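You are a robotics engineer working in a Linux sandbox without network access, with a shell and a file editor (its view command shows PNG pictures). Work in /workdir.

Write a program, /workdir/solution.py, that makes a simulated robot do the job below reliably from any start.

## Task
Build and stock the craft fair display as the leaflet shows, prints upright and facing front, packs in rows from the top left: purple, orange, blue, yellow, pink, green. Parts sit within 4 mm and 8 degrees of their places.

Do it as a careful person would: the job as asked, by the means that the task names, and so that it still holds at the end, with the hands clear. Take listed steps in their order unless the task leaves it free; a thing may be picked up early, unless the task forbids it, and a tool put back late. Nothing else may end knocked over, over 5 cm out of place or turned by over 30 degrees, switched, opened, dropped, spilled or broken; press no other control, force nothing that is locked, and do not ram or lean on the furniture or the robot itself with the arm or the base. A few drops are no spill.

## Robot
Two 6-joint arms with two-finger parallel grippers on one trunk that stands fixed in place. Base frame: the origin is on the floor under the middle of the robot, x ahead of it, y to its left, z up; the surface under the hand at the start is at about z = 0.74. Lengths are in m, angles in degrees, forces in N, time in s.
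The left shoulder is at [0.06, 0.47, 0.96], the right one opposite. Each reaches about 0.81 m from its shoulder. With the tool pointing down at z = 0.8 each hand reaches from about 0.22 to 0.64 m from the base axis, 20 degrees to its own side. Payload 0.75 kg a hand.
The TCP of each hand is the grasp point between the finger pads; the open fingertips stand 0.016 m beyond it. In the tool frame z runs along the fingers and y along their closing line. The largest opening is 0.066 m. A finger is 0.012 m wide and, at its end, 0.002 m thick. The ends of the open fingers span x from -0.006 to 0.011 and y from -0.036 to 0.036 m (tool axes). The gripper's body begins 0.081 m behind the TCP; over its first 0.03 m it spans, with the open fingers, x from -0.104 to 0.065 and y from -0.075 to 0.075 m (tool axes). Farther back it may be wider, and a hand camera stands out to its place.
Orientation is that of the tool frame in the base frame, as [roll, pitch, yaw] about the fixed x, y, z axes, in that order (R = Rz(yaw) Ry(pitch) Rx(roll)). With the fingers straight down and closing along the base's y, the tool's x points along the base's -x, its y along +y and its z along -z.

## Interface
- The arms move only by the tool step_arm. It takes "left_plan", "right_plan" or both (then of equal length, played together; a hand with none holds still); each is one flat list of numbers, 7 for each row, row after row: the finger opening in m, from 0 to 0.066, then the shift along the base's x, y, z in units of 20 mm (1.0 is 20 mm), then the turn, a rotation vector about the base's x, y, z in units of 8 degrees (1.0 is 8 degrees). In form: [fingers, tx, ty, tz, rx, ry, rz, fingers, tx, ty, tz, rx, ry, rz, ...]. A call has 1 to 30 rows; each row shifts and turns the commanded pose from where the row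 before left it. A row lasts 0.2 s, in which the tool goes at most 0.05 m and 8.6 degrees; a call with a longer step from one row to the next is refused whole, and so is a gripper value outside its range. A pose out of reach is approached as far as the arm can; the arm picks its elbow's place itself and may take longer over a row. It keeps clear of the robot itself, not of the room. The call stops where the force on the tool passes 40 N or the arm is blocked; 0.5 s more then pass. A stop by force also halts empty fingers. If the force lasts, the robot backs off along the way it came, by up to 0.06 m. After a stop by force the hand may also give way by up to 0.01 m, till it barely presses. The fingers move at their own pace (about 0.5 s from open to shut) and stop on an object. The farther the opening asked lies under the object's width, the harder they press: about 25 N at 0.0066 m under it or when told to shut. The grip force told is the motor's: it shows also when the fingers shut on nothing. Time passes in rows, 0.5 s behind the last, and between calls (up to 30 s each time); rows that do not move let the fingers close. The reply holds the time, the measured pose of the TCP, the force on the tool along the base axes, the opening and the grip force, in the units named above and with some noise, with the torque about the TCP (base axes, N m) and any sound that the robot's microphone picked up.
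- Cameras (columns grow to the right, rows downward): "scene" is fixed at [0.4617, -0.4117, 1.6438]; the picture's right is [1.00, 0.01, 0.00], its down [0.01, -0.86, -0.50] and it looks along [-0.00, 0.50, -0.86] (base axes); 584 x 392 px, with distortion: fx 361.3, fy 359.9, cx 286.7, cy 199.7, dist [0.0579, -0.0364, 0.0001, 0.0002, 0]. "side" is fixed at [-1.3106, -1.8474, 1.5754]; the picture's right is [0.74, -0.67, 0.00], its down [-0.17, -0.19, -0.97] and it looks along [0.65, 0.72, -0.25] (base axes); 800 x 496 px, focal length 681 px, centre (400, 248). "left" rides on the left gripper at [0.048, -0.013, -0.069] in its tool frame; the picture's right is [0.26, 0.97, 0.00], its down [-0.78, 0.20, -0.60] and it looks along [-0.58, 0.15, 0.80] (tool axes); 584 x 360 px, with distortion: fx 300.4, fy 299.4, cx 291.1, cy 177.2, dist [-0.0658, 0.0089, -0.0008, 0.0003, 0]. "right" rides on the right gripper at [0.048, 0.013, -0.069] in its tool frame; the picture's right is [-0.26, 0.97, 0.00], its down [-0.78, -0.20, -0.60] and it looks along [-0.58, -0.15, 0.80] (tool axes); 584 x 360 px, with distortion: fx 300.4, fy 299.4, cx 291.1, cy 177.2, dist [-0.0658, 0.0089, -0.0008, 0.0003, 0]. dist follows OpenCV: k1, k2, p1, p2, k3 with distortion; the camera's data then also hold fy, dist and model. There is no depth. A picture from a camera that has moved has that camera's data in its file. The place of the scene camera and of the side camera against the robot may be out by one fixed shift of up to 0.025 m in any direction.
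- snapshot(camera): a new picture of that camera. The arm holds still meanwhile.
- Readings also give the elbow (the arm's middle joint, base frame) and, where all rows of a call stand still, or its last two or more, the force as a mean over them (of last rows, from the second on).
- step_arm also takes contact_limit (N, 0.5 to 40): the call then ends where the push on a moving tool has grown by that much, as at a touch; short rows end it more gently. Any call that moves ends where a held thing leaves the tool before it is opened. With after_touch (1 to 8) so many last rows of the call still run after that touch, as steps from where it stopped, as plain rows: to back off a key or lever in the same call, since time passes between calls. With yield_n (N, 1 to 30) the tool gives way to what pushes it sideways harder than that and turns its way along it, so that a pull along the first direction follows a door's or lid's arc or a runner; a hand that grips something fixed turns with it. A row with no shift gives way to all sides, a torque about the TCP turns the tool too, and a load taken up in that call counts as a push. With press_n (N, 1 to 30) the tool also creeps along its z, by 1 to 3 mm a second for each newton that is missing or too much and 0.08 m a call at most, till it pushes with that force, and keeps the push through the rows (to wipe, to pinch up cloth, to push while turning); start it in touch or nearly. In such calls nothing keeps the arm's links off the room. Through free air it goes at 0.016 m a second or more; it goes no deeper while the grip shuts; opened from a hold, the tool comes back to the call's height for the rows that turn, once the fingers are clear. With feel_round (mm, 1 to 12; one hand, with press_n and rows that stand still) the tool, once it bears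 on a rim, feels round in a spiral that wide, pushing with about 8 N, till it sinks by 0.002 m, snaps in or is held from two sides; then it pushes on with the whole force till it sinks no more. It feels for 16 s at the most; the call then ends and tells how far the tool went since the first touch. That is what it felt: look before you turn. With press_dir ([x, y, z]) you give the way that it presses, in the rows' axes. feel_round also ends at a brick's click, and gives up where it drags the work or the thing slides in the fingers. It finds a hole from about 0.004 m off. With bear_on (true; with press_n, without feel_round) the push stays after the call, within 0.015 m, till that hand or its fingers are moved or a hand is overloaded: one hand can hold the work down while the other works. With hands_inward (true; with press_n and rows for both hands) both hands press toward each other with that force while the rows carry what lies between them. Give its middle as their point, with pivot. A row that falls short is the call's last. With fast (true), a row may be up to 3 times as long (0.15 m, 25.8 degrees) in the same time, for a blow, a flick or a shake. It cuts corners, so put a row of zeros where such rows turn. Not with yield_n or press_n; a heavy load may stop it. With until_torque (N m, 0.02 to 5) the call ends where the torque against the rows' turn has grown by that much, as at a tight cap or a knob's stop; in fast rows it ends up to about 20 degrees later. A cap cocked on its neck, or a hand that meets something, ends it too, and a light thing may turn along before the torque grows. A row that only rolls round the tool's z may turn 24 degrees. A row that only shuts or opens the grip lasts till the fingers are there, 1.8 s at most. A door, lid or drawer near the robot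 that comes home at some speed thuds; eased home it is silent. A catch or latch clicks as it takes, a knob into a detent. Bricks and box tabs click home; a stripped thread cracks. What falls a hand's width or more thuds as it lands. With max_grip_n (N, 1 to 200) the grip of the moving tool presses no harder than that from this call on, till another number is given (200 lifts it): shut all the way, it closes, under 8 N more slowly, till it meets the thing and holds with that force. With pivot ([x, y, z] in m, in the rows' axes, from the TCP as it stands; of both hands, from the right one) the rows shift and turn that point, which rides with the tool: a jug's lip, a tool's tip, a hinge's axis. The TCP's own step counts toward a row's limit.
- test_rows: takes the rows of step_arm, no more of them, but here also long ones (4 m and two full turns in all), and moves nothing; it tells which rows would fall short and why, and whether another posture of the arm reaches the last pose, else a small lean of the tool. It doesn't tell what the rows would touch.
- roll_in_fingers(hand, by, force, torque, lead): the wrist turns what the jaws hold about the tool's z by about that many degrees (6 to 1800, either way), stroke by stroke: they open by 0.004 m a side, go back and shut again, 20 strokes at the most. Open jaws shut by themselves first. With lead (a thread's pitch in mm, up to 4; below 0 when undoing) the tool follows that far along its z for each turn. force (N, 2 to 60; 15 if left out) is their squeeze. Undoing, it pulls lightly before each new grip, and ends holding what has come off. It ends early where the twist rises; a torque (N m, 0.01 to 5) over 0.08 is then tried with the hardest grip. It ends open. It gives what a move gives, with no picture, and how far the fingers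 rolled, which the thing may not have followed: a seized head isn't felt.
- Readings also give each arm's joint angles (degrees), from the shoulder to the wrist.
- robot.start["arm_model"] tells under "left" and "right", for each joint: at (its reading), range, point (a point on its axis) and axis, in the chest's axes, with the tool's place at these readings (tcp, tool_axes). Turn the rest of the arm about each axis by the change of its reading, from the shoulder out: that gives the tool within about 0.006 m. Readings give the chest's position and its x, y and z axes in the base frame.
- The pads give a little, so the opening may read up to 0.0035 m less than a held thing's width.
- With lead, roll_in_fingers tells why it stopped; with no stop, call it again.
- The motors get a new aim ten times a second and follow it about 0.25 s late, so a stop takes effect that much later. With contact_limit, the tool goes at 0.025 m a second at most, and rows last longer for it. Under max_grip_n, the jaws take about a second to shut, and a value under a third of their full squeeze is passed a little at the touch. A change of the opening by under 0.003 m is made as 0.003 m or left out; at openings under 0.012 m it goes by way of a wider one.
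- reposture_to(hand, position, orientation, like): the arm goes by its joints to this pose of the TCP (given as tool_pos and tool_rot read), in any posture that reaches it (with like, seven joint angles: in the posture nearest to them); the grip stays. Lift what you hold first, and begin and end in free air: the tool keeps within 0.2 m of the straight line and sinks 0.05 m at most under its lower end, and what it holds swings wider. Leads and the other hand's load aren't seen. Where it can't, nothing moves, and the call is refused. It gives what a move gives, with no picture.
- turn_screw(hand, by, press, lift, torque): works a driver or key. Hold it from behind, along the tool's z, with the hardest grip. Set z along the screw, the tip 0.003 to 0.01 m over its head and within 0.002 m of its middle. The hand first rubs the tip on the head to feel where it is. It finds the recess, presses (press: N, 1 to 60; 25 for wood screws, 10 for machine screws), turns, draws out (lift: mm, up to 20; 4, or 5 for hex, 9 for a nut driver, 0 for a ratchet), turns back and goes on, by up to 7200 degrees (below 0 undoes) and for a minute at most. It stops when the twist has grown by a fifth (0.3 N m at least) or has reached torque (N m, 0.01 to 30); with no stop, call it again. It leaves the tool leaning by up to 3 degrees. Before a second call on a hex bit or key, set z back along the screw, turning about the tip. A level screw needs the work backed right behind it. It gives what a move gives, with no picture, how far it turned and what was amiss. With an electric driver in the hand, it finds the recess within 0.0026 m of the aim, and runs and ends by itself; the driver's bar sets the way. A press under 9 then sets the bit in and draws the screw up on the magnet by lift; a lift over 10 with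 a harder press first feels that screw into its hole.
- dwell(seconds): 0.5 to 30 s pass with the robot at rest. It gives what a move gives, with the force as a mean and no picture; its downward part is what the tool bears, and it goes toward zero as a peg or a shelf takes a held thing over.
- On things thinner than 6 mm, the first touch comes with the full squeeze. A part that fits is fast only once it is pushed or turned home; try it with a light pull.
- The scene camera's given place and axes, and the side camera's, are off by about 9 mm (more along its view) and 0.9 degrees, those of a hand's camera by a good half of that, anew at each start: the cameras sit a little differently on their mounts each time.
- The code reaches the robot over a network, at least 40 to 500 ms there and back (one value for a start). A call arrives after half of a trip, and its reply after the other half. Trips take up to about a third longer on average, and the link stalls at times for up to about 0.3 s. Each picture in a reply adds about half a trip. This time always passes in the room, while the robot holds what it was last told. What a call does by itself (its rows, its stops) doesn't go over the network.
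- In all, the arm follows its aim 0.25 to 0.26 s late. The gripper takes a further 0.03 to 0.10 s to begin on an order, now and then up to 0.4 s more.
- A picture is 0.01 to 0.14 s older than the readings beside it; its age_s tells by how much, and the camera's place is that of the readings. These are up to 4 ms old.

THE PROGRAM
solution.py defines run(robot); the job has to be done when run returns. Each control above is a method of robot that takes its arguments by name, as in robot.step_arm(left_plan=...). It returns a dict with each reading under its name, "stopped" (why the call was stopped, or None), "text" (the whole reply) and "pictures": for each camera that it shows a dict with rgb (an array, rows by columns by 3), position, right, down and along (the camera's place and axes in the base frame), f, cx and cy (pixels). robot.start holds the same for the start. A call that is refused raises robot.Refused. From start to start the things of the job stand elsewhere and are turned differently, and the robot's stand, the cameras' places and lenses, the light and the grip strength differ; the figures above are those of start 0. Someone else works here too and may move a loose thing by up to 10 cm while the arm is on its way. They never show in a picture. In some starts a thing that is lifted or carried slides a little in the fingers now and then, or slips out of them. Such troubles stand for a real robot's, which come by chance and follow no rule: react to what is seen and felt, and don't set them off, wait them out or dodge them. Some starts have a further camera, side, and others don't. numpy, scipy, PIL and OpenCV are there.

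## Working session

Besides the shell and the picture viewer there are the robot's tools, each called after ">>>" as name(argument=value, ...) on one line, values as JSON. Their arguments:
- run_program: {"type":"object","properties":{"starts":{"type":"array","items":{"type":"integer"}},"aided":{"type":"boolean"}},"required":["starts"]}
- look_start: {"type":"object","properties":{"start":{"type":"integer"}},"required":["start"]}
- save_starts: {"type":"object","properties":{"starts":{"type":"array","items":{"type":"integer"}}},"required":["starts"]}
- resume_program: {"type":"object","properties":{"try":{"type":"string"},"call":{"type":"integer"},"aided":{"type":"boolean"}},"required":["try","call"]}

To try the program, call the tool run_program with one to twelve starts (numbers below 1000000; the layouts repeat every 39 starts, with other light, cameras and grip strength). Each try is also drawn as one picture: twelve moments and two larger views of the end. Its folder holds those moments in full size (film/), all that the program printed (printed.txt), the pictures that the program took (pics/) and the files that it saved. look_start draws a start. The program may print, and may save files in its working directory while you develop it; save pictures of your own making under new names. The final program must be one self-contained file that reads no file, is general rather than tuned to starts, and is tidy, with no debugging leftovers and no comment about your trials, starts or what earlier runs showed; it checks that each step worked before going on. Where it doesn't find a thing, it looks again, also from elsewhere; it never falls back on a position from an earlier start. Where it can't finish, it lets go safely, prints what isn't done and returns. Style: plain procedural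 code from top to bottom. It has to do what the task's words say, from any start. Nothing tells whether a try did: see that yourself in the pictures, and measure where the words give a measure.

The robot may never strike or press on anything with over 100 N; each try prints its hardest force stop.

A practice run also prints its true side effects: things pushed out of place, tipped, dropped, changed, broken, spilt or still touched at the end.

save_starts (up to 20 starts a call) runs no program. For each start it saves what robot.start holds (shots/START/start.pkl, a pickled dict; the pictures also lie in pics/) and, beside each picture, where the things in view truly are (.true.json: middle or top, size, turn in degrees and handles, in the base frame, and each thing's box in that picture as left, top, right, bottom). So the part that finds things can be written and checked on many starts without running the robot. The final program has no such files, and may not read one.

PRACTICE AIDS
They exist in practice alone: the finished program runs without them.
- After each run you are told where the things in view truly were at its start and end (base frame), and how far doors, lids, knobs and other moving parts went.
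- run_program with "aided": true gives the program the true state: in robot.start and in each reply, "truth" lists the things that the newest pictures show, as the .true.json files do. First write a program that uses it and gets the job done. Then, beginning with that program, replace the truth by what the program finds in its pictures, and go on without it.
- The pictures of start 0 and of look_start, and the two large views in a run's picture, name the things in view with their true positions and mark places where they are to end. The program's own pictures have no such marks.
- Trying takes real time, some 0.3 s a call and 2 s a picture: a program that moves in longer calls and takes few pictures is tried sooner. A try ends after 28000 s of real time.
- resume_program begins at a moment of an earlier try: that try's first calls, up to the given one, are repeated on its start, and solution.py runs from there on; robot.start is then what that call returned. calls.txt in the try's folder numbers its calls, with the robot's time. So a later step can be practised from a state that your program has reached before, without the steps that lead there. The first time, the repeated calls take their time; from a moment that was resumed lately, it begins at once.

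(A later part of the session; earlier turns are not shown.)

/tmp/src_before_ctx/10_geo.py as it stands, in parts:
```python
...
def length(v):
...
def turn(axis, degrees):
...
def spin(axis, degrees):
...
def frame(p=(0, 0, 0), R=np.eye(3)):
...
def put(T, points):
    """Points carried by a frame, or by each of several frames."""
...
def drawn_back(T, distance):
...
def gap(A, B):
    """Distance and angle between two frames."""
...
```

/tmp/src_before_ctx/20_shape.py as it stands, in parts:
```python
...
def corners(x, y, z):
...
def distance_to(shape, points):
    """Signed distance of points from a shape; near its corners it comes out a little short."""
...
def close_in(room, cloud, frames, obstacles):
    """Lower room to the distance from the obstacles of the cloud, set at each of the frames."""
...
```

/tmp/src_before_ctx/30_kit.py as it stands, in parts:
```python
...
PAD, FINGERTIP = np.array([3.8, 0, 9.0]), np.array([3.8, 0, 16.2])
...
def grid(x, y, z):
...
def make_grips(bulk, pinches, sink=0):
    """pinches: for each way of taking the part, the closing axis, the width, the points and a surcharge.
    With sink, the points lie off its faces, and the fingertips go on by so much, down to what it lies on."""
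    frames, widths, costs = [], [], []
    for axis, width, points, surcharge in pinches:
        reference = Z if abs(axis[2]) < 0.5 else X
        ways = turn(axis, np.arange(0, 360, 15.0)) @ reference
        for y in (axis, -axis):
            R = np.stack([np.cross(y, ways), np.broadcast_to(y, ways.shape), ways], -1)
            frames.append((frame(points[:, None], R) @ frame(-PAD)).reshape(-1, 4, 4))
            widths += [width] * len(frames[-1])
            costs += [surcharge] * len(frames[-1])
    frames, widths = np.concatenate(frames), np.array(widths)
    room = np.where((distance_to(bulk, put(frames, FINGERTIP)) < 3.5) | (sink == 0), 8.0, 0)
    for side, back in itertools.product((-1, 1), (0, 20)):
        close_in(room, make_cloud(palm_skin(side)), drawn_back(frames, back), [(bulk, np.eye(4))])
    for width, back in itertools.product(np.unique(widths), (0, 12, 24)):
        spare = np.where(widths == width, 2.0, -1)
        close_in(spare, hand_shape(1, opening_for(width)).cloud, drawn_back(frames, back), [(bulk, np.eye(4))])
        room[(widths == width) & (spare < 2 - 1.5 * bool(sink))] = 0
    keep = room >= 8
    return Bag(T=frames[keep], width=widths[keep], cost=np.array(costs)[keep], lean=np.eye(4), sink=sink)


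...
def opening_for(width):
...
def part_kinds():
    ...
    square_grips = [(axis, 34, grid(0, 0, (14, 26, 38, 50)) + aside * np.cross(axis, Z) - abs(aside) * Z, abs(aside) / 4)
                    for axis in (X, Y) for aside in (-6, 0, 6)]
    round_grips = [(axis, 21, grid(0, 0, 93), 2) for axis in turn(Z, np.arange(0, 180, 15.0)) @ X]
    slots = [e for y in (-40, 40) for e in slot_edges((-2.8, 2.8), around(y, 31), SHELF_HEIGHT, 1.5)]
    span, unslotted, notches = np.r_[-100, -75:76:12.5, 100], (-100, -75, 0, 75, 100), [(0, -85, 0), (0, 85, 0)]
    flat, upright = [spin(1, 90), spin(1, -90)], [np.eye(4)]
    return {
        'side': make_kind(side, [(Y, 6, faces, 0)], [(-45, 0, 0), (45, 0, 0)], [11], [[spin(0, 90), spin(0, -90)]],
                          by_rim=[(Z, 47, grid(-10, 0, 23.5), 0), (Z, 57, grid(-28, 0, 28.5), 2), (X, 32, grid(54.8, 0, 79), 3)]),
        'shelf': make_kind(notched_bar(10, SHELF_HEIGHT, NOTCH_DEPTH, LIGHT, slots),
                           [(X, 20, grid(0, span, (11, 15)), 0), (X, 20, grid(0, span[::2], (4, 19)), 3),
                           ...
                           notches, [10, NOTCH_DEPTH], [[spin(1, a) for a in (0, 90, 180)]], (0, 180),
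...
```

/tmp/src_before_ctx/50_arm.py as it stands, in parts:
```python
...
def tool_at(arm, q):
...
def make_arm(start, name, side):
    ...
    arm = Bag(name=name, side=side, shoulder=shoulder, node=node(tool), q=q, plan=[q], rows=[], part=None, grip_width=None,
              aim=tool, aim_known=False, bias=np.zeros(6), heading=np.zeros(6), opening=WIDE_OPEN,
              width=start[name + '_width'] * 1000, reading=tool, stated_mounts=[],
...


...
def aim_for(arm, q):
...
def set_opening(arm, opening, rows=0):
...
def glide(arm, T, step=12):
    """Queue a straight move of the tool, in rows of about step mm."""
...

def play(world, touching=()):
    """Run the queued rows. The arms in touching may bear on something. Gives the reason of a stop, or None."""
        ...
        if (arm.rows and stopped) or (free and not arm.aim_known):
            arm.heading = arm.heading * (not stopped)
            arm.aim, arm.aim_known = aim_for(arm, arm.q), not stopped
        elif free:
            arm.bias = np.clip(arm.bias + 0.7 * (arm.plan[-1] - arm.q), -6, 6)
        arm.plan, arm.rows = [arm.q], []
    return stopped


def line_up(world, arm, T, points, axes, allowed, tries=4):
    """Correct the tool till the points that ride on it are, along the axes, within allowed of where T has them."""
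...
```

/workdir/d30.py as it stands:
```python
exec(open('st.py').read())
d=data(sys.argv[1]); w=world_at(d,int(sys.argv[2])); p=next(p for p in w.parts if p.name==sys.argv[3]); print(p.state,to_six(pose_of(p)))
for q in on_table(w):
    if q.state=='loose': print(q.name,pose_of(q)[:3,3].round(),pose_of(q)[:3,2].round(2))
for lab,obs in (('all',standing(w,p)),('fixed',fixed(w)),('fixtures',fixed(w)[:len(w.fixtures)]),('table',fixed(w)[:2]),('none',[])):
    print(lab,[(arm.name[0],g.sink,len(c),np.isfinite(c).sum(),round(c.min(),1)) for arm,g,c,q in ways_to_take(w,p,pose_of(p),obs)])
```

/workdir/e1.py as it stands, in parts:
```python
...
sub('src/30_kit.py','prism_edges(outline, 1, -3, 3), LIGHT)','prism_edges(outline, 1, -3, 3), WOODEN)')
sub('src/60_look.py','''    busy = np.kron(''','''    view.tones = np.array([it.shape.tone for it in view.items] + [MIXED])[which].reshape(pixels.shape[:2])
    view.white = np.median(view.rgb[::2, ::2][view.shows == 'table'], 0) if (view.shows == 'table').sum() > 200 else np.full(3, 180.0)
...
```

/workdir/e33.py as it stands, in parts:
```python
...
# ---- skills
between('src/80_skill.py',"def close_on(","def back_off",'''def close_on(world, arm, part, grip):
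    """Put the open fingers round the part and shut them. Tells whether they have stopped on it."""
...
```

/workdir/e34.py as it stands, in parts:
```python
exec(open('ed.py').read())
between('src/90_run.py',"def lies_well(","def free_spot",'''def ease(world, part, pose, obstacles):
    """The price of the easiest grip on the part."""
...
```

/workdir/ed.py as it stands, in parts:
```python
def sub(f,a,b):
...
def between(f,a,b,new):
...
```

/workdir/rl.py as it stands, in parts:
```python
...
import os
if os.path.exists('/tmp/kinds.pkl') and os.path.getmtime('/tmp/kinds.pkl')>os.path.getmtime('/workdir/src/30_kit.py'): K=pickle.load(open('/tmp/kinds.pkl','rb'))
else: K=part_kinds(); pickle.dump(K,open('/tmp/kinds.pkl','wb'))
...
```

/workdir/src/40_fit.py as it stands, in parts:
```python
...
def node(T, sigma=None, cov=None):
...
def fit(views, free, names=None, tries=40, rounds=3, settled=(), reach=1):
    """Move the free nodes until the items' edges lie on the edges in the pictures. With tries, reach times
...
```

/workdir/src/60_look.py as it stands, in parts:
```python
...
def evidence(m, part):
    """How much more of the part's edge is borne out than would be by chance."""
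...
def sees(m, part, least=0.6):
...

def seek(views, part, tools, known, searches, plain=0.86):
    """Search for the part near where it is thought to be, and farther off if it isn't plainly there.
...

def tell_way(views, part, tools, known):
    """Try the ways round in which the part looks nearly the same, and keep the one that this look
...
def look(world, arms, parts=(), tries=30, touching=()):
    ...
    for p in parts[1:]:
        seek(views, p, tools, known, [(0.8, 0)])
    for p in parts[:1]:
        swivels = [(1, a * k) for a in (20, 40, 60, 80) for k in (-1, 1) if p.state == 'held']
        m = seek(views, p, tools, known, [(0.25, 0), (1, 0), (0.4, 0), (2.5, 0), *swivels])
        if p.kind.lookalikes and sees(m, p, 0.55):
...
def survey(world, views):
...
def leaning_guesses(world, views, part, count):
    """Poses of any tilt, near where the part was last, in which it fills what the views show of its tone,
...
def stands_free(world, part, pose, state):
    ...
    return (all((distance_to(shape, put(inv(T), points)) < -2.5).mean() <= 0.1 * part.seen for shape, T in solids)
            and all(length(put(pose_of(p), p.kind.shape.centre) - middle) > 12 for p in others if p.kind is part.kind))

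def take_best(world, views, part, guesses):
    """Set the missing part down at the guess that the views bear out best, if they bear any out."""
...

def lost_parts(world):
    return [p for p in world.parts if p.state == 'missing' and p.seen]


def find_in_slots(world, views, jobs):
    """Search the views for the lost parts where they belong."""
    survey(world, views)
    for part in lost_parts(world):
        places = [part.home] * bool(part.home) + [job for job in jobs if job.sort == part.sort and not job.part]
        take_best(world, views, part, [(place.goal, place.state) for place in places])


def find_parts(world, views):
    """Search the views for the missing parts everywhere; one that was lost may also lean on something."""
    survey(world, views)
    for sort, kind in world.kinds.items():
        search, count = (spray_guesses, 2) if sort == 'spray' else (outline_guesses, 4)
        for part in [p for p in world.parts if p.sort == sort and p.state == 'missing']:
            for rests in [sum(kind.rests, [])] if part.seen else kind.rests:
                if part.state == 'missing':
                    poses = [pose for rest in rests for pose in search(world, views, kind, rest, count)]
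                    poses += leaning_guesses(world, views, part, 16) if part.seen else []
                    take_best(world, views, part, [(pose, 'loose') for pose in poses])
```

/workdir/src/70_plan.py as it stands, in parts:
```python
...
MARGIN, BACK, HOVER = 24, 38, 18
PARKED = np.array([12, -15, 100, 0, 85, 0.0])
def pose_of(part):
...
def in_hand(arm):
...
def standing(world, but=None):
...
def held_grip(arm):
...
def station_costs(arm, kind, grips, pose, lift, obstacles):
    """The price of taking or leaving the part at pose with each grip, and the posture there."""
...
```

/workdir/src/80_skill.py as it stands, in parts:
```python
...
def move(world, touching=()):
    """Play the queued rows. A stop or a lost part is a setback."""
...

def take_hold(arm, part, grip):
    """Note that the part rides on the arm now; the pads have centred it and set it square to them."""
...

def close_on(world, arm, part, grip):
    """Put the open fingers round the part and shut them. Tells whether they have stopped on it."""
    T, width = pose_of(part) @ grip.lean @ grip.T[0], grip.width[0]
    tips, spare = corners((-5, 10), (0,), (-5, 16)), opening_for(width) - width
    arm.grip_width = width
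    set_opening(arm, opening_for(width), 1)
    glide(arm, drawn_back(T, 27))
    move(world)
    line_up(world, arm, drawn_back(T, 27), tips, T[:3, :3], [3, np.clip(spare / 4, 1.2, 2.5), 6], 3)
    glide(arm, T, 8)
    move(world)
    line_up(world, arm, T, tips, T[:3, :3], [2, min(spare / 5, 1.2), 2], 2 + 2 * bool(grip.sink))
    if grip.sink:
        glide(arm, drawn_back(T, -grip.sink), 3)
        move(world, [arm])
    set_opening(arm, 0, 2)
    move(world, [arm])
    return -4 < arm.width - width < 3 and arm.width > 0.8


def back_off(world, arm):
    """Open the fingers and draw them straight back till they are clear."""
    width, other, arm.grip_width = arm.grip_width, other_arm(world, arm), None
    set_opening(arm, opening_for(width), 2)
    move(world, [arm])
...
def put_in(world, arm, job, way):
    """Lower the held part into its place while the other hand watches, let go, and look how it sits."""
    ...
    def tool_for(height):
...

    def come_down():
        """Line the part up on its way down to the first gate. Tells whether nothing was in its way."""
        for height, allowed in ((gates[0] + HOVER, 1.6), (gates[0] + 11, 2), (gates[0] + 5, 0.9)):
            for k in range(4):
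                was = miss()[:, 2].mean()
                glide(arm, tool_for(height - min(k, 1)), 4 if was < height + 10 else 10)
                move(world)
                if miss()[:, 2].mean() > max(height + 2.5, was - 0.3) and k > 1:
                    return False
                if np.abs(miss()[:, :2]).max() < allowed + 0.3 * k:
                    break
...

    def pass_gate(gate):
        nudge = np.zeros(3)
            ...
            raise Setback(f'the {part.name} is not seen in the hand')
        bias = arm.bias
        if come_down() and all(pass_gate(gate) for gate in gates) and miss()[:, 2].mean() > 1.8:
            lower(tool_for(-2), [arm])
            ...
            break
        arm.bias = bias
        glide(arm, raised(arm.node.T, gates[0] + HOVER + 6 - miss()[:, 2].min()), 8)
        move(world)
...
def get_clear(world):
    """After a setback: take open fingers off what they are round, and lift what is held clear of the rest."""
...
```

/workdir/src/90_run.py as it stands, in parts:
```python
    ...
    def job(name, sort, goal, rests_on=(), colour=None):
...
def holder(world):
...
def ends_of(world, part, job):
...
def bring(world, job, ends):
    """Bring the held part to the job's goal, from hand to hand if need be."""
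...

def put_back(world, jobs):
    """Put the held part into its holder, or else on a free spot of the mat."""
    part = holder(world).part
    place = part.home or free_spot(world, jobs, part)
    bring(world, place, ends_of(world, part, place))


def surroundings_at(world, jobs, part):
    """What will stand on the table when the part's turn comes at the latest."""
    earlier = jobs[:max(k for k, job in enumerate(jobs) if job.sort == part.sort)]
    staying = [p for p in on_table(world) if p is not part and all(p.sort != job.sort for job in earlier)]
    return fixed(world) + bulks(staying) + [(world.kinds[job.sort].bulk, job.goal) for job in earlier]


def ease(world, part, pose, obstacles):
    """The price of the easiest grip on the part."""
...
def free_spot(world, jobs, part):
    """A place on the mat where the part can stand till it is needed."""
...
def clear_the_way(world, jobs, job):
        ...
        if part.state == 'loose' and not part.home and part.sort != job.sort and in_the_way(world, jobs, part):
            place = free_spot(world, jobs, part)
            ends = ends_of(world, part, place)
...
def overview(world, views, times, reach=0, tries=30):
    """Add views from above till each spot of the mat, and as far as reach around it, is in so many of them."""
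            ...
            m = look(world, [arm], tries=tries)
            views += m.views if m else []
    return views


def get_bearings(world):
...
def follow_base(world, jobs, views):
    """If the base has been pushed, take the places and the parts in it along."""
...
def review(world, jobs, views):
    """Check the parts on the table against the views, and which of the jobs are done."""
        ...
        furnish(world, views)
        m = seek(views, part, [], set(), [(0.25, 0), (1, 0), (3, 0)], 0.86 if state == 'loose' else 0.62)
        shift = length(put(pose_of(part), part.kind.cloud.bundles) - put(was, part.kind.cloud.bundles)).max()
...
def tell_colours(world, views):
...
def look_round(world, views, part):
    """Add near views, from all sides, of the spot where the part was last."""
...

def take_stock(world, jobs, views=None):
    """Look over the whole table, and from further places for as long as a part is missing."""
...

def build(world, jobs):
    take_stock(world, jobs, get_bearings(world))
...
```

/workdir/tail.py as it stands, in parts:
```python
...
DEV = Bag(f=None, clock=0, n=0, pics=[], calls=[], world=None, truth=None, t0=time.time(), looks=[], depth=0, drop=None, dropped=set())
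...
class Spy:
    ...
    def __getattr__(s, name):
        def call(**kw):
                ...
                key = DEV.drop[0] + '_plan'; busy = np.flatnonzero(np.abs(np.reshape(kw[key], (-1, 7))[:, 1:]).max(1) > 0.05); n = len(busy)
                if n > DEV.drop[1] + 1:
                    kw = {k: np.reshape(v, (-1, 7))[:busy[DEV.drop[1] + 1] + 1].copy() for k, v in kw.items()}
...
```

View /workdir/v/m.png

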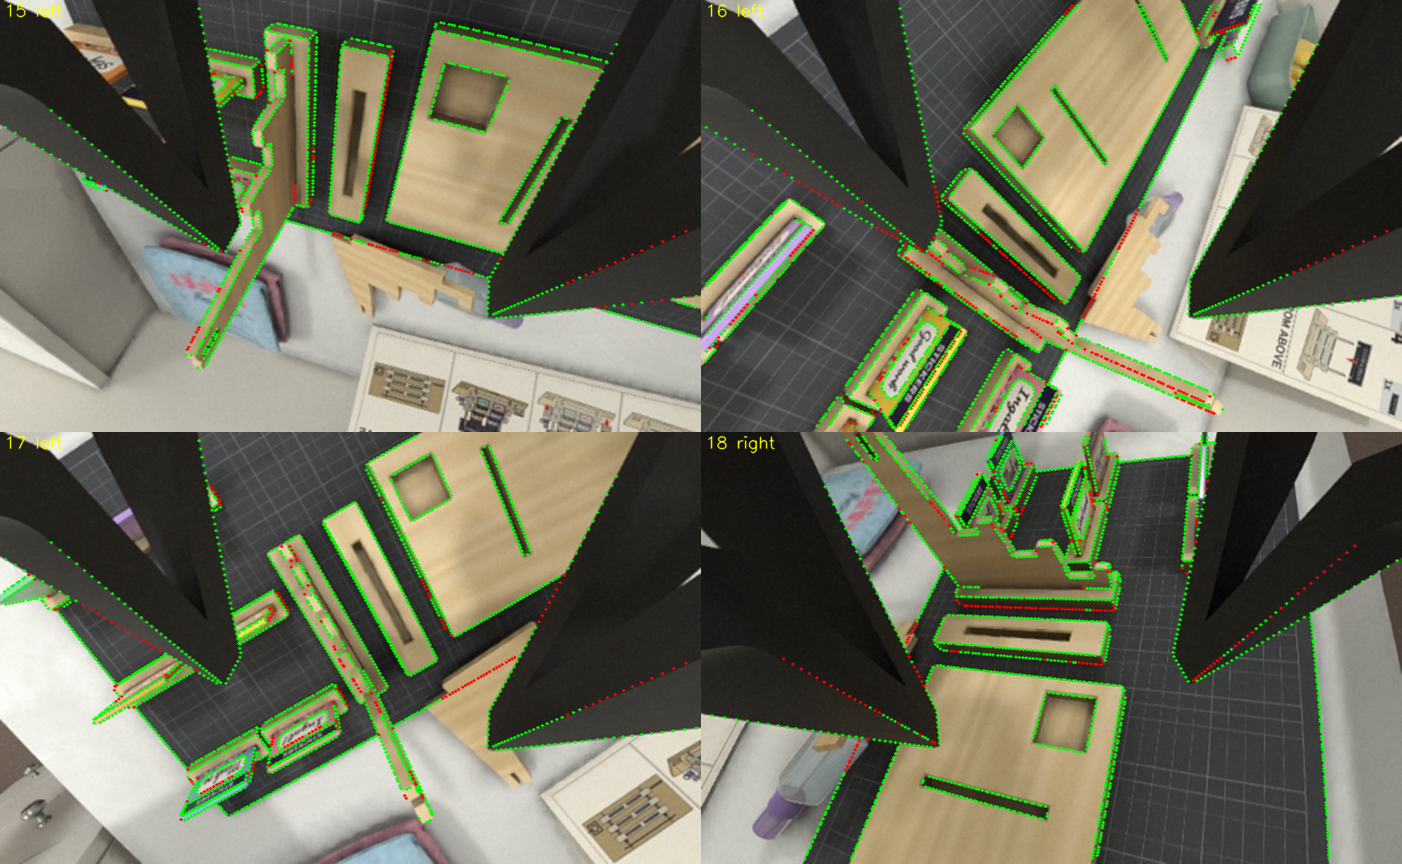

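```bash
cd /workdir && cat > /tmp/e.py <<'EOF'
exec(open('/workdir/ed.py').read())
# 1 seek
between('src/60_look.py','def seek','def tell_way','''def seek(views, part, tools, known, reaches, plain=0.86):
    """Search for the part near where it is thought to be, and farther off for as long as it isn't plainly there.
    With a far reach, it may also have swivelled in the fingers, or have been pushed along its length."""
    free, best, first = [*tools, part.node], None, part.node.T
    searches = [(reach, None) for reach in reaches]
    if max(reaches) > 1 and part.state == 'held':
        searches += [(1, spin(1, a * k) @ first) for a in (20, 40, 60, 80) for k in (-1, 1)]
    if max(reaches) > 1 and part.state == 'loose' and part.sort == 'shelf':
        searches += [(1.5, frame(first[:3, 1] * d * k) @ first) for d in (20, 40, 60, 80, 100) for k in (-1, 1)]
    for reach, guess in searches:
        if guess is not None:
            part.node.T = part.node.T0 = guess
        m = fit(views, free, known | {part.name}, int(40 + 160 * reach), 3, tools, reach)
        if best is None or evidence(m, part) > evidence(best[0], part) + 3 * reach + 12 * (guess is not None):
            best = m, [(n.T, n.T0) for n in free]
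        for n, poses in zip(free, best[1]):
            n.T, n.T0 = poses
        enough = 1 if reach < 1 else 0.8 if part.state == 'loose' else 0.75 if reach < 2 and guess is None else 0.65
        if sees(best[0], part, min(plain, enough) / part.kind.clarity):
            break
    return best[0]


''')
sub('src/60_look.py',"seek(views, p, tools, known, [(0.8, 0)])","seek(views, p, tools, known, [0.8])")
sub('src/60_look.py',"""        swivels = [(1, a * k) for a in (20, 40, 60, 80) for k in (-1, 1) if p.state == 'held']
        m = seek(views, p, tools, known, [(0.25, 0), (1, 0), (0.4, 0), (2.5, 0), *swivels])""","""        m = seek(views, p, tools, known, [0.25, 1, 0.4, 2.5])""")
sub('src/90_run.py',"[(0.25, 0), (1, 0), (3, 0)]","[0.25, 1, 3]")
# 2 search order
between('src/60_look.py','def lost_parts',None,'''def find_in_slots(world, views, jobs, part):
    """Search the views for a missing part where it belongs."""
    places = [part.home] * bool(part.home) + [job for job in jobs if job.sort == part.sort and not job.part]
    take_best(world, views, part, [(place.goal, place.state) for place in places])


def find_anywhere(world, views, part):
    """Search the views for a missing part on the whole table; one that was seen before may also lean on something."""
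    search, count = (spray_guesses, 2) if part.sort == 'spray' else (outline_guesses, 4)
    for rests in [sum(part.kind.rests, [])] if part.seen else part.kind.rests:
        if part.state == 'missing':
            poses = [pose for rest in rests for pose in search(world, views, part.kind, rest, count)]
            poses += leaning_guesses(world, views, part, 16) if part.seen else []
            take_best(world, views, part, [(pose, 'loose') for pose in poses])
''')
sub('src/60_look.py',"""            and all(length(put(pose_of(p), p.kind""","""            and all(distance_to(shape, middle) > 0 for shape in world.room)
            and all(length(put(pose_of(p), p.kind""")
between('src/90_run.py','def take_stock','def build','''def lost_parts(world):
    return [p for p in world.parts if p.state == 'missing' and p.seen]


def find_parts(world, jobs, views, parts, visited):
    """Search for the missing parts. One that was seen before is looked for in the slots first,
    and then from near by, unless that spot is among the visited ones."""
    survey(world, views)
    for part in parts:
        if part.seen:
            find_in_slots(world, views, jobs, part)
        if part.seen and part.state == 'missing' and all(length(pose_of(part)[:2, 3] - spot) > 80 for spot in visited):
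            visited.append(pose_of(part)[:2, 3])
            look_round(world, views, part)
            find_in_slots(world, views, jobs, part)
        if part.state == 'missing':
            find_anywhere(world, views, part)


def take_stock(world, jobs, views=None):
    """Look over the whole table, and from further places for as long as a part is missing."""
    views, visited = views or overview(world, [], 1), []
    follow_base(world, jobs, views)
    find_parts(world, jobs, views, lost_parts(world), visited)
    for times in (2, 3, None):
        review(world, jobs, views)
        find_parts(world, jobs, views, [p for p in world.parts if p.state == 'missing'], visited)
        tell_colours(world, views)
        if times is None or all(p.state != 'missing' for p in world.parts):
            return review(world, jobs, views)
        overview(world, views, times, 100)


''')
sub('src/90_run.py',"""                views += m.views if m else []
        move(world)
""","""                views += m.views if m else []
        move(world)
    survey(world, views)
""")
# 3 windup
sub('src/50_arm.py',"bias=np.zeros(6), heading","bias=np.zeros(6), biases=[np.zeros(6)], heading")
sub('src/50_arm.py',"""            arm.heading = arm.heading * (not stopped)
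            arm.aim, arm.aim_known = aim_for(arm, arm.q), not stopped
        elif free:
            arm.bias = np.clip(arm.bias + 0.7 * (arm.plan[-1] - arm.q), -6, 6)
""","""            forget_push(arm)
            arm.heading = arm.heading * (not stopped)
            arm.aim, arm.aim_known = aim_for(arm, arm.q), not stopped
        elif free:
            miss = gap(arm.node.T, tool_at(arm, arm.plan[-1]))[0]
            arm.bias = np.clip(arm.bias + min(0.7, 8 / (miss + 1)) * (arm.plan[-1] - arm.q), -6, 6)
            arm.biases += [arm.bias] * (miss < 3)
""")
sub('src/50_arm.py','''def play(world''','''def forget_push(arm):
    """Drop what the bias has taken up while the tool was held back by something."""
    arm.bias = np.median(arm.biases[-7:], 0)


def play(world''')
between('src/50_arm.py','def line_up',None,'')
sub('src/80_skill.py','''def take_hold(''','''def line_up(world, arm, T, miss, tries=4):
    """Correct the tool toward T till miss() is about 1 or less. Tells whether nothing was in the way."""
    for k in range(tries):
        if miss() < 1 + 0.25 * k:
            break
        was = arm.node.T
        glide(arm, T, 6)
        move(world)
        if k and gap(was, arm.node.T)[0] < 0.15 * (gap(T, arm.node.T)[0] - 3):
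            forget_push(arm)
            return False
    return True


def take_hold(''')
between('src/80_skill.py','def close_on','def back_off','''def close_on(world, arm, part, grip):
    """Put the open fingers round the part and shut them. Tells whether they have stopped on it."""
    T, width = pose_of(part) @ grip.lean @ grip.T[0], grip.width[0]
    tips, spare = corners((-5, 10), (0,), (-5, 16)), opening_for(width) - width
    arm.grip_width = width
    set_opening(arm, opening_for(width), 1)
    for aim, step, allowed, tries in [(drawn_back(T, 27), 12, [3, np.clip(spare / 4, 1.2, 2.5), 6], 3),
                                      (T, 8, [2, min(spare / 5, 1.2), 2], 2 + 2 * bool(grip.sink))]:
        def miss():
            return (np.abs((put(arm.node.T, tips) - put(aim, tips)) @ T[:3, :3]) / allowed).max()

        glide(arm, aim, step)
        move(world)
        if not line_up(world, arm, aim, miss, tries):
            return False
    if grip.sink:
        glide(arm, drawn_back(T, -grip.sink), 3)
        move(world, [arm])
    set_opening(arm, 0, 2)
    move(world, [arm])
    return -4 < arm.width - width < 3 and arm.width > 0.8


''')
between('src/80_skill.py','    def come_down','    def pass_gate','''    def come_down():
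        """Line the part up on its way down to the first gate. Tells whether nothing was in its way."""
        for height, step, allowed in ((HOVER, 10, 1.6), (11, 4, 2), (5, 4, 0.9)):
            glide(arm, tool_for(gates[0] + height), step)
            move(world)
            if not line_up(world, arm, tool_for(gates[0] + height - 1), lambda: np.abs(miss()[:, :2]).max() / allowed, 3):
                return False
        return True

''')
sub('src/80_skill.py',"        bias = arm.bias\n","")
sub('src/80_skill.py',"        arm.bias = bias\n","        forget_push(arm)\n")
# 4 put back
between('src/90_run.py','def put_back','def surroundings_at','''def put_back(world, jobs):
    """Put the held part into its holder, or else on a free spot of the mat: upright, or at worst as it is held."""
    part = holder(world).part
    upright = turn(Z, -90 * (part.sort == 'spray'))
    places = [part.home or free_spot(world, jobs, part, upright), free_spot(world, jobs, part, pose_of(part)[:3, :3])]
    try:
        bring(world, places[0], ends_of(world, part, places[0]))
    except Setback:
        if not holder(world):
            raise
        get_clear(world)
        put_in(world, holder(world), free_spot(world, jobs, part, pose_of(part)[:3, :3]), 0)


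'''.replace("""    places = [part.home or free_spot(world, jobs, part, upright), free_spot(world, jobs, part, pose_of(part)[:3, :3])]
    try:
        bring(world, places[0], ends_of(world, part, places[0]))""","""    place = part.home or free_spot(world, jobs, part, upright_of(part))
    try:
        bring(world, place, ends_of(world, part, place))""").replace("    upright = turn(Z, -90 * (part.sort == 'spray'))\n",""))
EOF
python /tmp/e.py; grep -n "def free_spot" -A14 src/90_run.py; tail -5 src/50_arm.py
```

```text
126:def free_spot(world, jobs, part):
127-    """A place on the mat where the part can stand till it is needed."""
128-    rng, count = np.random.default_rng(world.effort), 400
129-    poses = frame(rng.uniform([-165, -410, 0], [20, 410, 0], (count, 3)), turn(Z, -90 * (part.sort == 'spray')))
130-    room = np.minimum(420 - np.abs(poses[:, 1, 3]) - part.kind.shape.half[1] + 60, 75)
131-    close_in(room, part.kind.cloud, poses, standing(world, part)[2:] + [(world.kinds[job.sort].bulk, job.goal) for job in jobs])
132-    order = np.argsort(np.abs(poses[:, 1, 3] - pose_of(part)[1, 3]) / 30 + 30 * (np.abs(poses[:, 1, 3]) < 180) - room)
133-    later = surroundings_at(world, jobs, part)
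134-    pose = next((poses[k] for k in order[:10] if room[k] > 15 and ease(world, part, poses[k], later) < 8), poses[order[0]])
135-    return Bag(goal=pose, state='loose', rests_on=[])
136-
137-
138-def carry(world, plan, place, ends):
139-    pick_up(world, plan)
140-    if plan.taken:
            arm.biases += [arm.bias] * (miss < 3)
        arm.plan, arm.rows = [arm.q], []
    return stopped
```

```bash
cd /workdir && cat > /tmp/e.py <<'EOF'
exec(open('/workdir/ed.py').read())
between('src/90_run.py','def put_back','def surroundings_at','''def put_back(world, jobs):
    """Put the held part into its holder, or upright on a free spot of the mat, or at worst down as it is held."""
    part = holder(world).part
    place = part.home or resting_place(world, jobs, part)
    try:
        bring(world, place, ends_of(world, part, place))
    except Setback:
        arm = holder(world)
        if not arm:
            raise
        get_clear(world)
        spots = free_spots(world, jobs, part, (tool_at(arm, PARKED) @ in_hand(arm))[:3, :3])
        pose = min(spots, key=lambda T: station_costs(arm, part.kind, held_grip(arm), T, HOVER, standing(world))[0][0])
        put_in(world, arm, Bag(goal=pose, state='loose', rests_on=[]), 0)


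''')
between('src/90_run.py','def free_spot','def carry','''def free_spots(world, jobs, part, R):
    """Poses on the mat at which the part, turned by R, is clear of the rest and of the display, the best first."""
    rng, count = np.random.default_rng(world.effort), 400
    points = part.kind.cloud.bundles.reshape(-1, 3) @ R.T
    middles = rng.uniform([-165, -410, 0], [20, 410, 0], (count, 3))
    poses = frame(middles - [*(R @ part.kind.shape.centre)[:2], points[:, 2].min()], R)
    room = np.minimum(480 - np.abs(middles[:, 1]) - np.ptp(points[:, 1]) / 2, 75)
    close_in(room, part.kind.cloud, poses, standing(world, part)[2:] + [(world.kinds[job.sort].bulk, job.goal) for job in jobs])
    order = np.argsort(np.abs(middles[:, 1] - pose_of(part)[1, 3]) / 30 + 30 * (np.abs(middles[:, 1]) < 180) - room)
    return [poses[k] for k in order[:20] if room[k] > 15 or k == order[0]]


def resting_place(world, jobs, part):
    """A place on the mat where the part can stand till it is needed."""
    spots, later = free_spots(world, jobs, part, turn(Z, -90 * (part.sort == 'spray'))), surroundings_at(world, jobs, part)
    return Bag(goal=next((T for T in spots[:10] if ease(world, part, T, later) < 8), spots[0]), state='loose', rests_on=[])


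''')
sub('src/90_run.py',"place = free_spot(world, jobs, part)","place = resting_place(world, jobs, part)")
# 5 rim grips
sub('src/30_kit.py',"""                          by_rim=[(Z, 47, grid(-10, 0, 23.5), 0), (Z, 57, grid(-28, 0, 28.5), 2), (X, 32, grid(54.8, 0, 79), 3)]),""",
"""                          by_rim=[(Z, 47, grid(-10, 0, 23.5), 0), (Z, 57, grid(-28, 0, 28.5), 2), (X, 32, grid(54.8, 0, 79), 3),
                                  (Z, 22, grid(-65, 0, 22), 5), (X, 28, grid(57, 0, 112), 5), (X, 23, grid(59.5, 0, 130), 7)]),""".replace("(X, 23, grid(59.5, 0, 130), 7)","(X, 26, grid(58, 0, 131), 7)"))
sub('src/30_kit.py',"""    room = np.where((distance_to(bulk, put(frames, FINGERTIP)) < 3.5) | (sink == 0), 8.0, 0)""",
"""    aloof = distance_to(bulk, put(frames, FINGERTIP)) * bool(sink)
    room, costs = np.where(aloof < 4.5, 8.0, 0), np.array(costs) + 4 * (aloof > 3.5)""")
sub('src/30_kit.py',"cost=np.array(costs)[keep]","cost=costs[keep]")
sub('tail.py',"if n > DEV.drop[1] + 1:","if n > DEV.drop[1] + 1 and busy[DEV.drop[1] + 1] < 26:")
EOF
python /tmp/e.py; OMP_NUM_THREADS=1 python d30.py 022_start45 -1 'side 1'; python - <<'EOF'
exec(open('/workdir/st.py').read())
for n,k in K.items():
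    for g in k.makeshifts:
        if g.sink: print(n,len(g.T),[(w,(g.width==w).sum(), sorted(set(np.round(np.degrees(np.arccos(np.abs(g.T[g.width==w][:,k.shape.half.argmin(),2]).clip(0,1)))).astype(int).tolist()))) for w in np.unique(g.width)])
EOF
```

```text
loose [  97.63 -156.16   26.76  -65.82   69.5   -41.45]
side 1 [  98. -156.   27.] [ 0.96  0.28 -0.05]
shelf 1 [-60. 312.   0.] [0. 0. 1.]
shelf 2 [ 31. 394.   1.] [0. 0. 1.]
shelf 3 [142. 379.   2.] [1.   0.01 0.  ]
spray [ 125. -106.   19.] [ 0.49  0.86 -0.14]
all [('l', 0, 922, np.int64(0), np.float64(inf)), ('l', np.float64(9.0), 168, np.int64(1), np.float64(5.4)), ('r', 0, 922, np.int64(0), np.float64(inf)), ('r', np.float64(9.0), 168, np.int64(1), np.float64(9.9))]
fixed [('l', 0, 922, np.int64(0), np.float64(inf)), ('l', np.float64(9.0), 168, np.int64(2), np.float64(5.2)), ('r', 0, 922, np.int64(0), np.float64(inf)), ('r', np.float64(9.0), 168, np.int64(1), np.float64(9.9))]
fixtures [('l', 0, 922, np.int64(0), np.float64(inf)), ('l', np.float64(9.0), 168, np.int64(2), np.float64(5.2)), ('r', 0, 922, np.int64(0), np.float64(inf)), ('r', np.float64(9.0), 168, np.int64(1), np.float64(9.9))]
table [('l', 0, 922, np.int64(0), np.float64(inf)), ('l', np.float64(9.0), 168, np.int64(2), np.float64(5.2)), ('r', 0, 922, np.int64(0), np.float64(inf)), ('r', np.float64(9.0), 168, np.int64(1), np.float64(5.4))]
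none [('l', 0, 922, np.int64(55), np.float64(1.9)), ('l', np.float64(9.0), 168, np.int64(2), np.float64(5.2)), ('r', 0, 922, np.int64(0), np.float64(inf)), ('r', np.float64(9.0), 168, np.int64(1), np.float64(3.8))]
side 168 [(np.int64(22), np.int64(28), [0, 15, 30, 45]), (np.int64(26), np.int64(28), [0, 15, 30, 45]), (np.int64(28), np.int64(28), [0, 15, 30, 45]), (np.int64(32), np.int64(28), [0, 15, 30, 45]), (np.int64(47), np.int64(28), [0, 15, 30, 45]), (np.int64(57), np.int64(28), [0, 15, 30, 45])]
sign 140 [(np.int64(64), np.int64(140), [0, 15, 30, 45])]
pack 168 [(np.int64(60), np.int64(84), [0, 15, 30, 45]), (np.int64(62), np.int64(84), [0, 15, 30, 45])]
tag 112 [(np.int64(45), np.int64(84), [0, 15, 30, 45]), (np.int64(60), np.int64(28), [0, 15, 30, 45])]
```

```bash
cd /workdir && ls && wc -l src/* && cat build.py && cat tail.py
```

```text
a1.py
a2.py
b1.py
b2.py
ba.py
build.py
c1.py
cams1.pkl
cams2.pkl
d1.py
d10.py
d11.py
d12.py
d13.py
d14.py
d15.py
d16.py
d17.py
d18.py
d2.py
d20.py
d21.py
d22.py
d23.py
d24.py
d25.py
d26.py
d27.py
d28.py
d29.py
d3.py
d30.py
d4.py
d5.py
d6.py
d7.py
d8.py
d9.py
dev.py
e1.py
e2.py
e3.py
e30.py
e31.py
e32.py
e33.py
e34.py
e35.py
e4.py
e5.py
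ed.py
f1.py
f2.py
finger.pkl
g1.pkl
g1.py
g2.py
kin0.py
lay.pkl
lay.py
lay2.py
lg.sh
lib0.py
m1.py
m2.py
m3.py
m4.py
m5.py
m6.py
m7.py
m8.py
mont.py
o1.txt
o2.txt
p1.py
p2.py
p3.py
pics
pk_fit.py
rl.py
rp.py
rr.py
runs
s1.py
shots
solution.py
sp_fit.py
src
st.py
st1.py
start0
t1.py
t2.py
t3.py
tail.py
up.py
v
w1.py
w2.py
w3.py
x_body.py
    84 src/10_geo.py
   174 src/20_shape.py
   226 src/30_kit.py
   232 src/40_fit.py
   211 src/50_arm.py
   472 src/60_look.py
   385 src/70_plan.py
   258 src/80_skill.py
   382 src/90_run.py
  2424 total
import sys,glob
s=''.join(open(f).read() for f in sorted(glob.glob('/workdir/src/*.py')))
if len(sys.argv)>1:
    s+=open('/workdir/tail.py').read()+'JOB_LIMIT = 99\nDROPS = lambda seed, k: False\n'+'\n'.join(sys.argv[2:])+'\n'
open('/workdir/solution.py','w').write(s); compile(s,'solution.py','exec'); print(len(s.split('\n')),'lines')


# ================================================================ DEV TAIL
import pickle, time, os, traceback, re
np.set_printoptions(precision=2, suppress=True, linewidth=200)
DEV = Bag(f=None, clock=0, n=0, pics=[], calls=[], world=None, truth=None, t0=time.time(), looks=[], depth=0, drop=None, dropped=set())
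def log(*a):
    print('%6.1f' % DEV.clock, *a, file=DEV.f, flush=True)
class Spy:
    def __init__(s, r): s.r, s.start, s.Refused = r, r.start, r.Refused
    def __getattr__(s, name):
        def call(**kw):
            t = time.time(); dropped = False
            if name == 'step_arm' and DEV.drop and DEV.drop[0] + '_plan' in kw:
                key = DEV.drop[0] + '_plan'; busy = np.flatnonzero(np.abs(np.reshape(kw[key], (-1, 7))[:, 1:]).max(1) > 0.05); n = len(busy)
                if n > DEV.drop[1] + 1 and busy[DEV.drop[1] + 1] < 26:
                    kw = {k: np.reshape(v, (-1, 7))[:busy[DEV.drop[1] + 1] + 1].copy() for k, v in kw.items()}
                    kw[key][-2:, 0] = min(0.066, DEV.drop[2] / 1000 + 0.016)
                    kw = {k: [float(x) for x in np.vstack([v, [[v[-1, 0]] + [0] * 6] * 3]).ravel()] for k, v in kw.items()}
                    DEV.drop, dropped = None, key
                else: DEV.drop[1] = max(DEV.drop[1] - n, 2)
            rep = getattr(s.r, name)(**kw); DEV.n += 1
            if dropped:
                rep = s.r.step_arm(**{dropped: [0.0] * 21}); rep['stopped'] = 'DEV DROP'
            DEV.clock = rep.get('clock', DEV.clock); DEV.last = rep
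            if 'truth' in rep: DEV.truth = rep['truth']
            DEV.calls.append((name, kw, {k: v for k, v in rep.items() if k != 'pictures'}, time.time() - t))
            if rep.get('stopped'): log('  STOPPED', rep['stopped'])
            for line in rep['text'].split('\n'):
                if not re.match(r'(clock|left_|right_|chest|left joints|right joints|stops so far|taken|stopped)', line): log('  TEXT', line[:200])
            return rep
        return call
def draw(view, scale=1.5):
    im = cv2.resize(np.clip(view.rgb, 0, 255).astype(np.uint8), None, fx=scale, fy=scale, interpolation=cv2.INTER_CUBIC)
    s = edge_samples(view, [k for k, it in enumerate(view.items) if len(it.shape.p)], 4)
    if len(s.p):
        wh, we = edge_candidates(view, s, 3, 2); ok = (we * np.exp(-.5 * (wh / .5) ** 2)).sum(1) > .1
        for p, o in zip(s.pixel, ok):
            x, y = ((p + .5) * scale - .5); cv2.circle(im, (int(x * 16), int(y * 16)), 14, (0, 255, 0) if o else (255, 0, 0), -1, cv2.LINE_AA, 4)
    return np.ascontiguousarray(im[::-1, ::-1])
def snapshot_state(world):
    return dict(base=world.base.T, arms=[{k: (v if k not in ('part',) else (v and v.name)) for k, v in vars(a).items() if k not in ('rows', 'stated_mounts')} for a in world.arms],
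                parts=[dict(name=p.name, sort=p.sort, state=p.state, colour=p.colour, ways=p.ways, seen=p.seen, home=p.home and Bag(goal=p.home.goal, state=p.home.state, rests_on=[]), chain=p.chain, node=p.node) for p in world.parts])
_hand_view = hand_view
def hand_view(world, arm):
    v = _hand_view(world, arm); DEV.pics.append((DEV.n, arm.name, v.rgb.astype(np.uint8), v.lens, arm.q.copy(), arm.width)); return v
_look = look
def look(world, arms, parts=(), tries=30, **kw):
    before = pickle.dumps(snapshot_state(world)); old = [pose_of(p) for p in parts]; tools = [a.node.T for a in arms]; t = time.process_time()
    m = _look(world, arms, parts, tries, **kw); t = time.process_time() - t
    DEV.looks.append(dict(n=DEV.n, arms=[a.name for a in arms], parts=[p.name for p in parts], before=before, after=pickle.dumps(snapshot_state(world)), pics=list(range(len(DEV.pics) - len(arms), len(DEV.pics))), truth=DEV.truth))
    out = ['  look#%d n%d' % (len(DEV.looks) - 1, DEV.n), '%.1fs' % t, 'known %.2f/%d' % share_found(m, known_names(world) - {p.name for p in parts})]
    for a, T in zip(arms, tools): out += [a.name[0], to_six(inv(T) @ a.node.T).round(1)]
    log(*out)
    for p in on_table(world):
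        if refutes(m, p): log('       REFUTED', p.name, p.state, '%.2f/%d' % share_found(m, [p.name]))
    for p, T in zip(parts, old):
        log('      ', p.name, p.state, '%.2f/%d' % share_found(m, [p.name]), 'at', to_six(pose_of(p)).round(1), 'moved', to_six(inv(T) @ pose_of(p)).round(1), *(['slip', to_six(p.node.T).round(1)] if p.state == 'held' else []), *([p.ways.round()] if p.kind.lookalikes and p is parts[0] else []))
    return m
_play = play
def play(world, touching=()):
    want = {a.name: (a.plan[-1], len(a.rows)) for a in world.arms if a.rows}
    r = _play(world, touching)
    for a in world.arms:
        if a.name in want:
            q, n = want[a.name]; T = tool_at(a, q)
            log('    play n%d' % DEV.n, a.name[0], n, 'at', a.node.T[:3, 3].round(1), 'miss', (a.node.T - T)[:3, 3].round(1), 'dq', (a.q - q).round(2), 'w %.1f' % a.width, 'F', np.array(DEV.last[a.name + '_ft_force']))
    return r
def gs(g): T = g.T[0]; return 'lean%d sink%d w%d p%s a%s c%s' % (to_six(g.lean)[4], g.sink, g.width[0], put(T, PAD).round().astype(int), T[:3, 2].round(2), T[:3, 0].round(2))
def traced(name, describe):
    f = globals()[name]
    def g(*a, **kw):
        log(name.upper(), describe(*a, **kw), 'real %.0f' % (time.time() - DEV.t0))
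        try: return f(*a, **kw)
        except Setback as e: log('SETBACK in', name, e); raise
    globals()[name] = g
_pick_up = pick_up
def pick_up(world, plan):
    _pick_up(world, plan); job = next(j for j in DEV.jobs if not j.part)
    if DROPS(DEV.seed, [j.name for j in DEV.jobs].index(job.name)) and job.name not in DEV.dropped and plan.part.sort == job.sort:
        DEV.dropped.add(job.name); DEV.drop = [plan.arm.name, int(DEV.rng.integers(2, 11)), plan.arm.width]; log('WILL DROP', plan.part.name, DEV.drop)
class Enough(BaseException): pass
_do_job = do_job
def do_job(world, jobs, job):
    if [j.name for j in jobs].index(job.name) >= JOB_LIMIT: raise Enough
    return _do_job(world, jobs, job)
traced('do_job', lambda w, js, j: j.name)
traced('pick_up', lambda w, p: '%s %s cost %.1f %s' % (p.part.name, p.arm.name, p.cost, gs(p.grip)))
traced('hand_over', lambda w, p: '%s at %s' % (gs(p.taken), to_six(p.meeting).round()))
traced('put_in', lambda w, a, j, way: '%s %s to %s' % (a.name, gs(held_grip(a)), j.goal[:3, 3].round()))
traced('put_back', lambda w, js: '')
traced('get_clear', lambda w: '')
_find_route = find_route
def find_route(arm, goal, obstacles):
    r = _find_route(arm, goal, obstacles)
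    if r[1] > 0: log('  SHORT', arm.name, '%.1f' % r[1])
    return r
_take_stock = take_stock
def take_stock(world, jobs, views=None):
    log('TAKE_STOCK'); t = time.process_time(); _take_stock(world, jobs, views)
    log('  stock %.0fs' % (time.process_time() - t), [(p.name, p.state, p.colour) for p in world.parts if p.state == 'missing' or (p.sort == 'pack' and DEV.n < 60)])
    for p in world.parts:
        if p.state == 'loose' or (p.state == 'placed' and not p.job): log('       ', p.name, p.state, pose_of(p)[:3, 3].round(1), Rotation.from_matrix(pose_of(p)[:3, :3]).as_euler('yxz', degrees=True).round(1))
_follow_base = follow_base
def follow_base(world, jobs, views):
    was = world.base.T; _follow_base(world, jobs, views)
    if world.base.T is not was: log('  BASE MOVED', to_six(world.base.T).round(1))
traced('look_round', lambda w, v, p: p.name)
_make_world = make_world
def make_world(robot):
    DEV.world = _make_world(robot); return DEV.world
_make_jobs = make_jobs
def make_jobs():
    DEV.jobs = _make_jobs(); return DEV.jobs
_run = run
def run(robot):
    DEV.f = open('log.txt', 'w'); DEV.truth0 = DEV.truth = robot.start.get('truth'); DEV.t0 = time.time()
    DEV.seed = int(abs(sum(robot.start['left_tool_pos']) + 7 * sum(robot.start['right_tool_pos'])) * 1e4); DEV.rng = np.random.default_rng(DEV.seed)
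    try: _run(Spy(robot))
    except Enough: print('enough')
    except Exception: print(traceback.format_exc()[-1200:]); log(traceback.format_exc())
    for a in DEV.world.arms: log(a.name, 'errors', a.errors[6:], 'mount', to_six(inv(a.mount.T0) @ a.mount.T), 'board', to_six(a.shoulder @ inv(a.base)))
    pics = [(n, name, cv2.imencode('.png', rgb)[1], lens, q, w) for n, name, rgb, lens, q, w in DEV.pics]
    pickle.dump(dict(pics=pics, calls=DEV.calls, looks=DEV.looks, truth0=DEV.truth0), open('data.pkl', 'wb'))
    print('sim %.0f s, real %.0f s, cpu %.0f s, from %s, calls %d, done %d' % (DEV.clock, time.time() - DEV.t0, time.process_time(), time.strftime('%H:%M:%S', time.gmtime(DEV.t0)), DEV.n, sum(bool(j.part) for j in DEV.jobs)))
```

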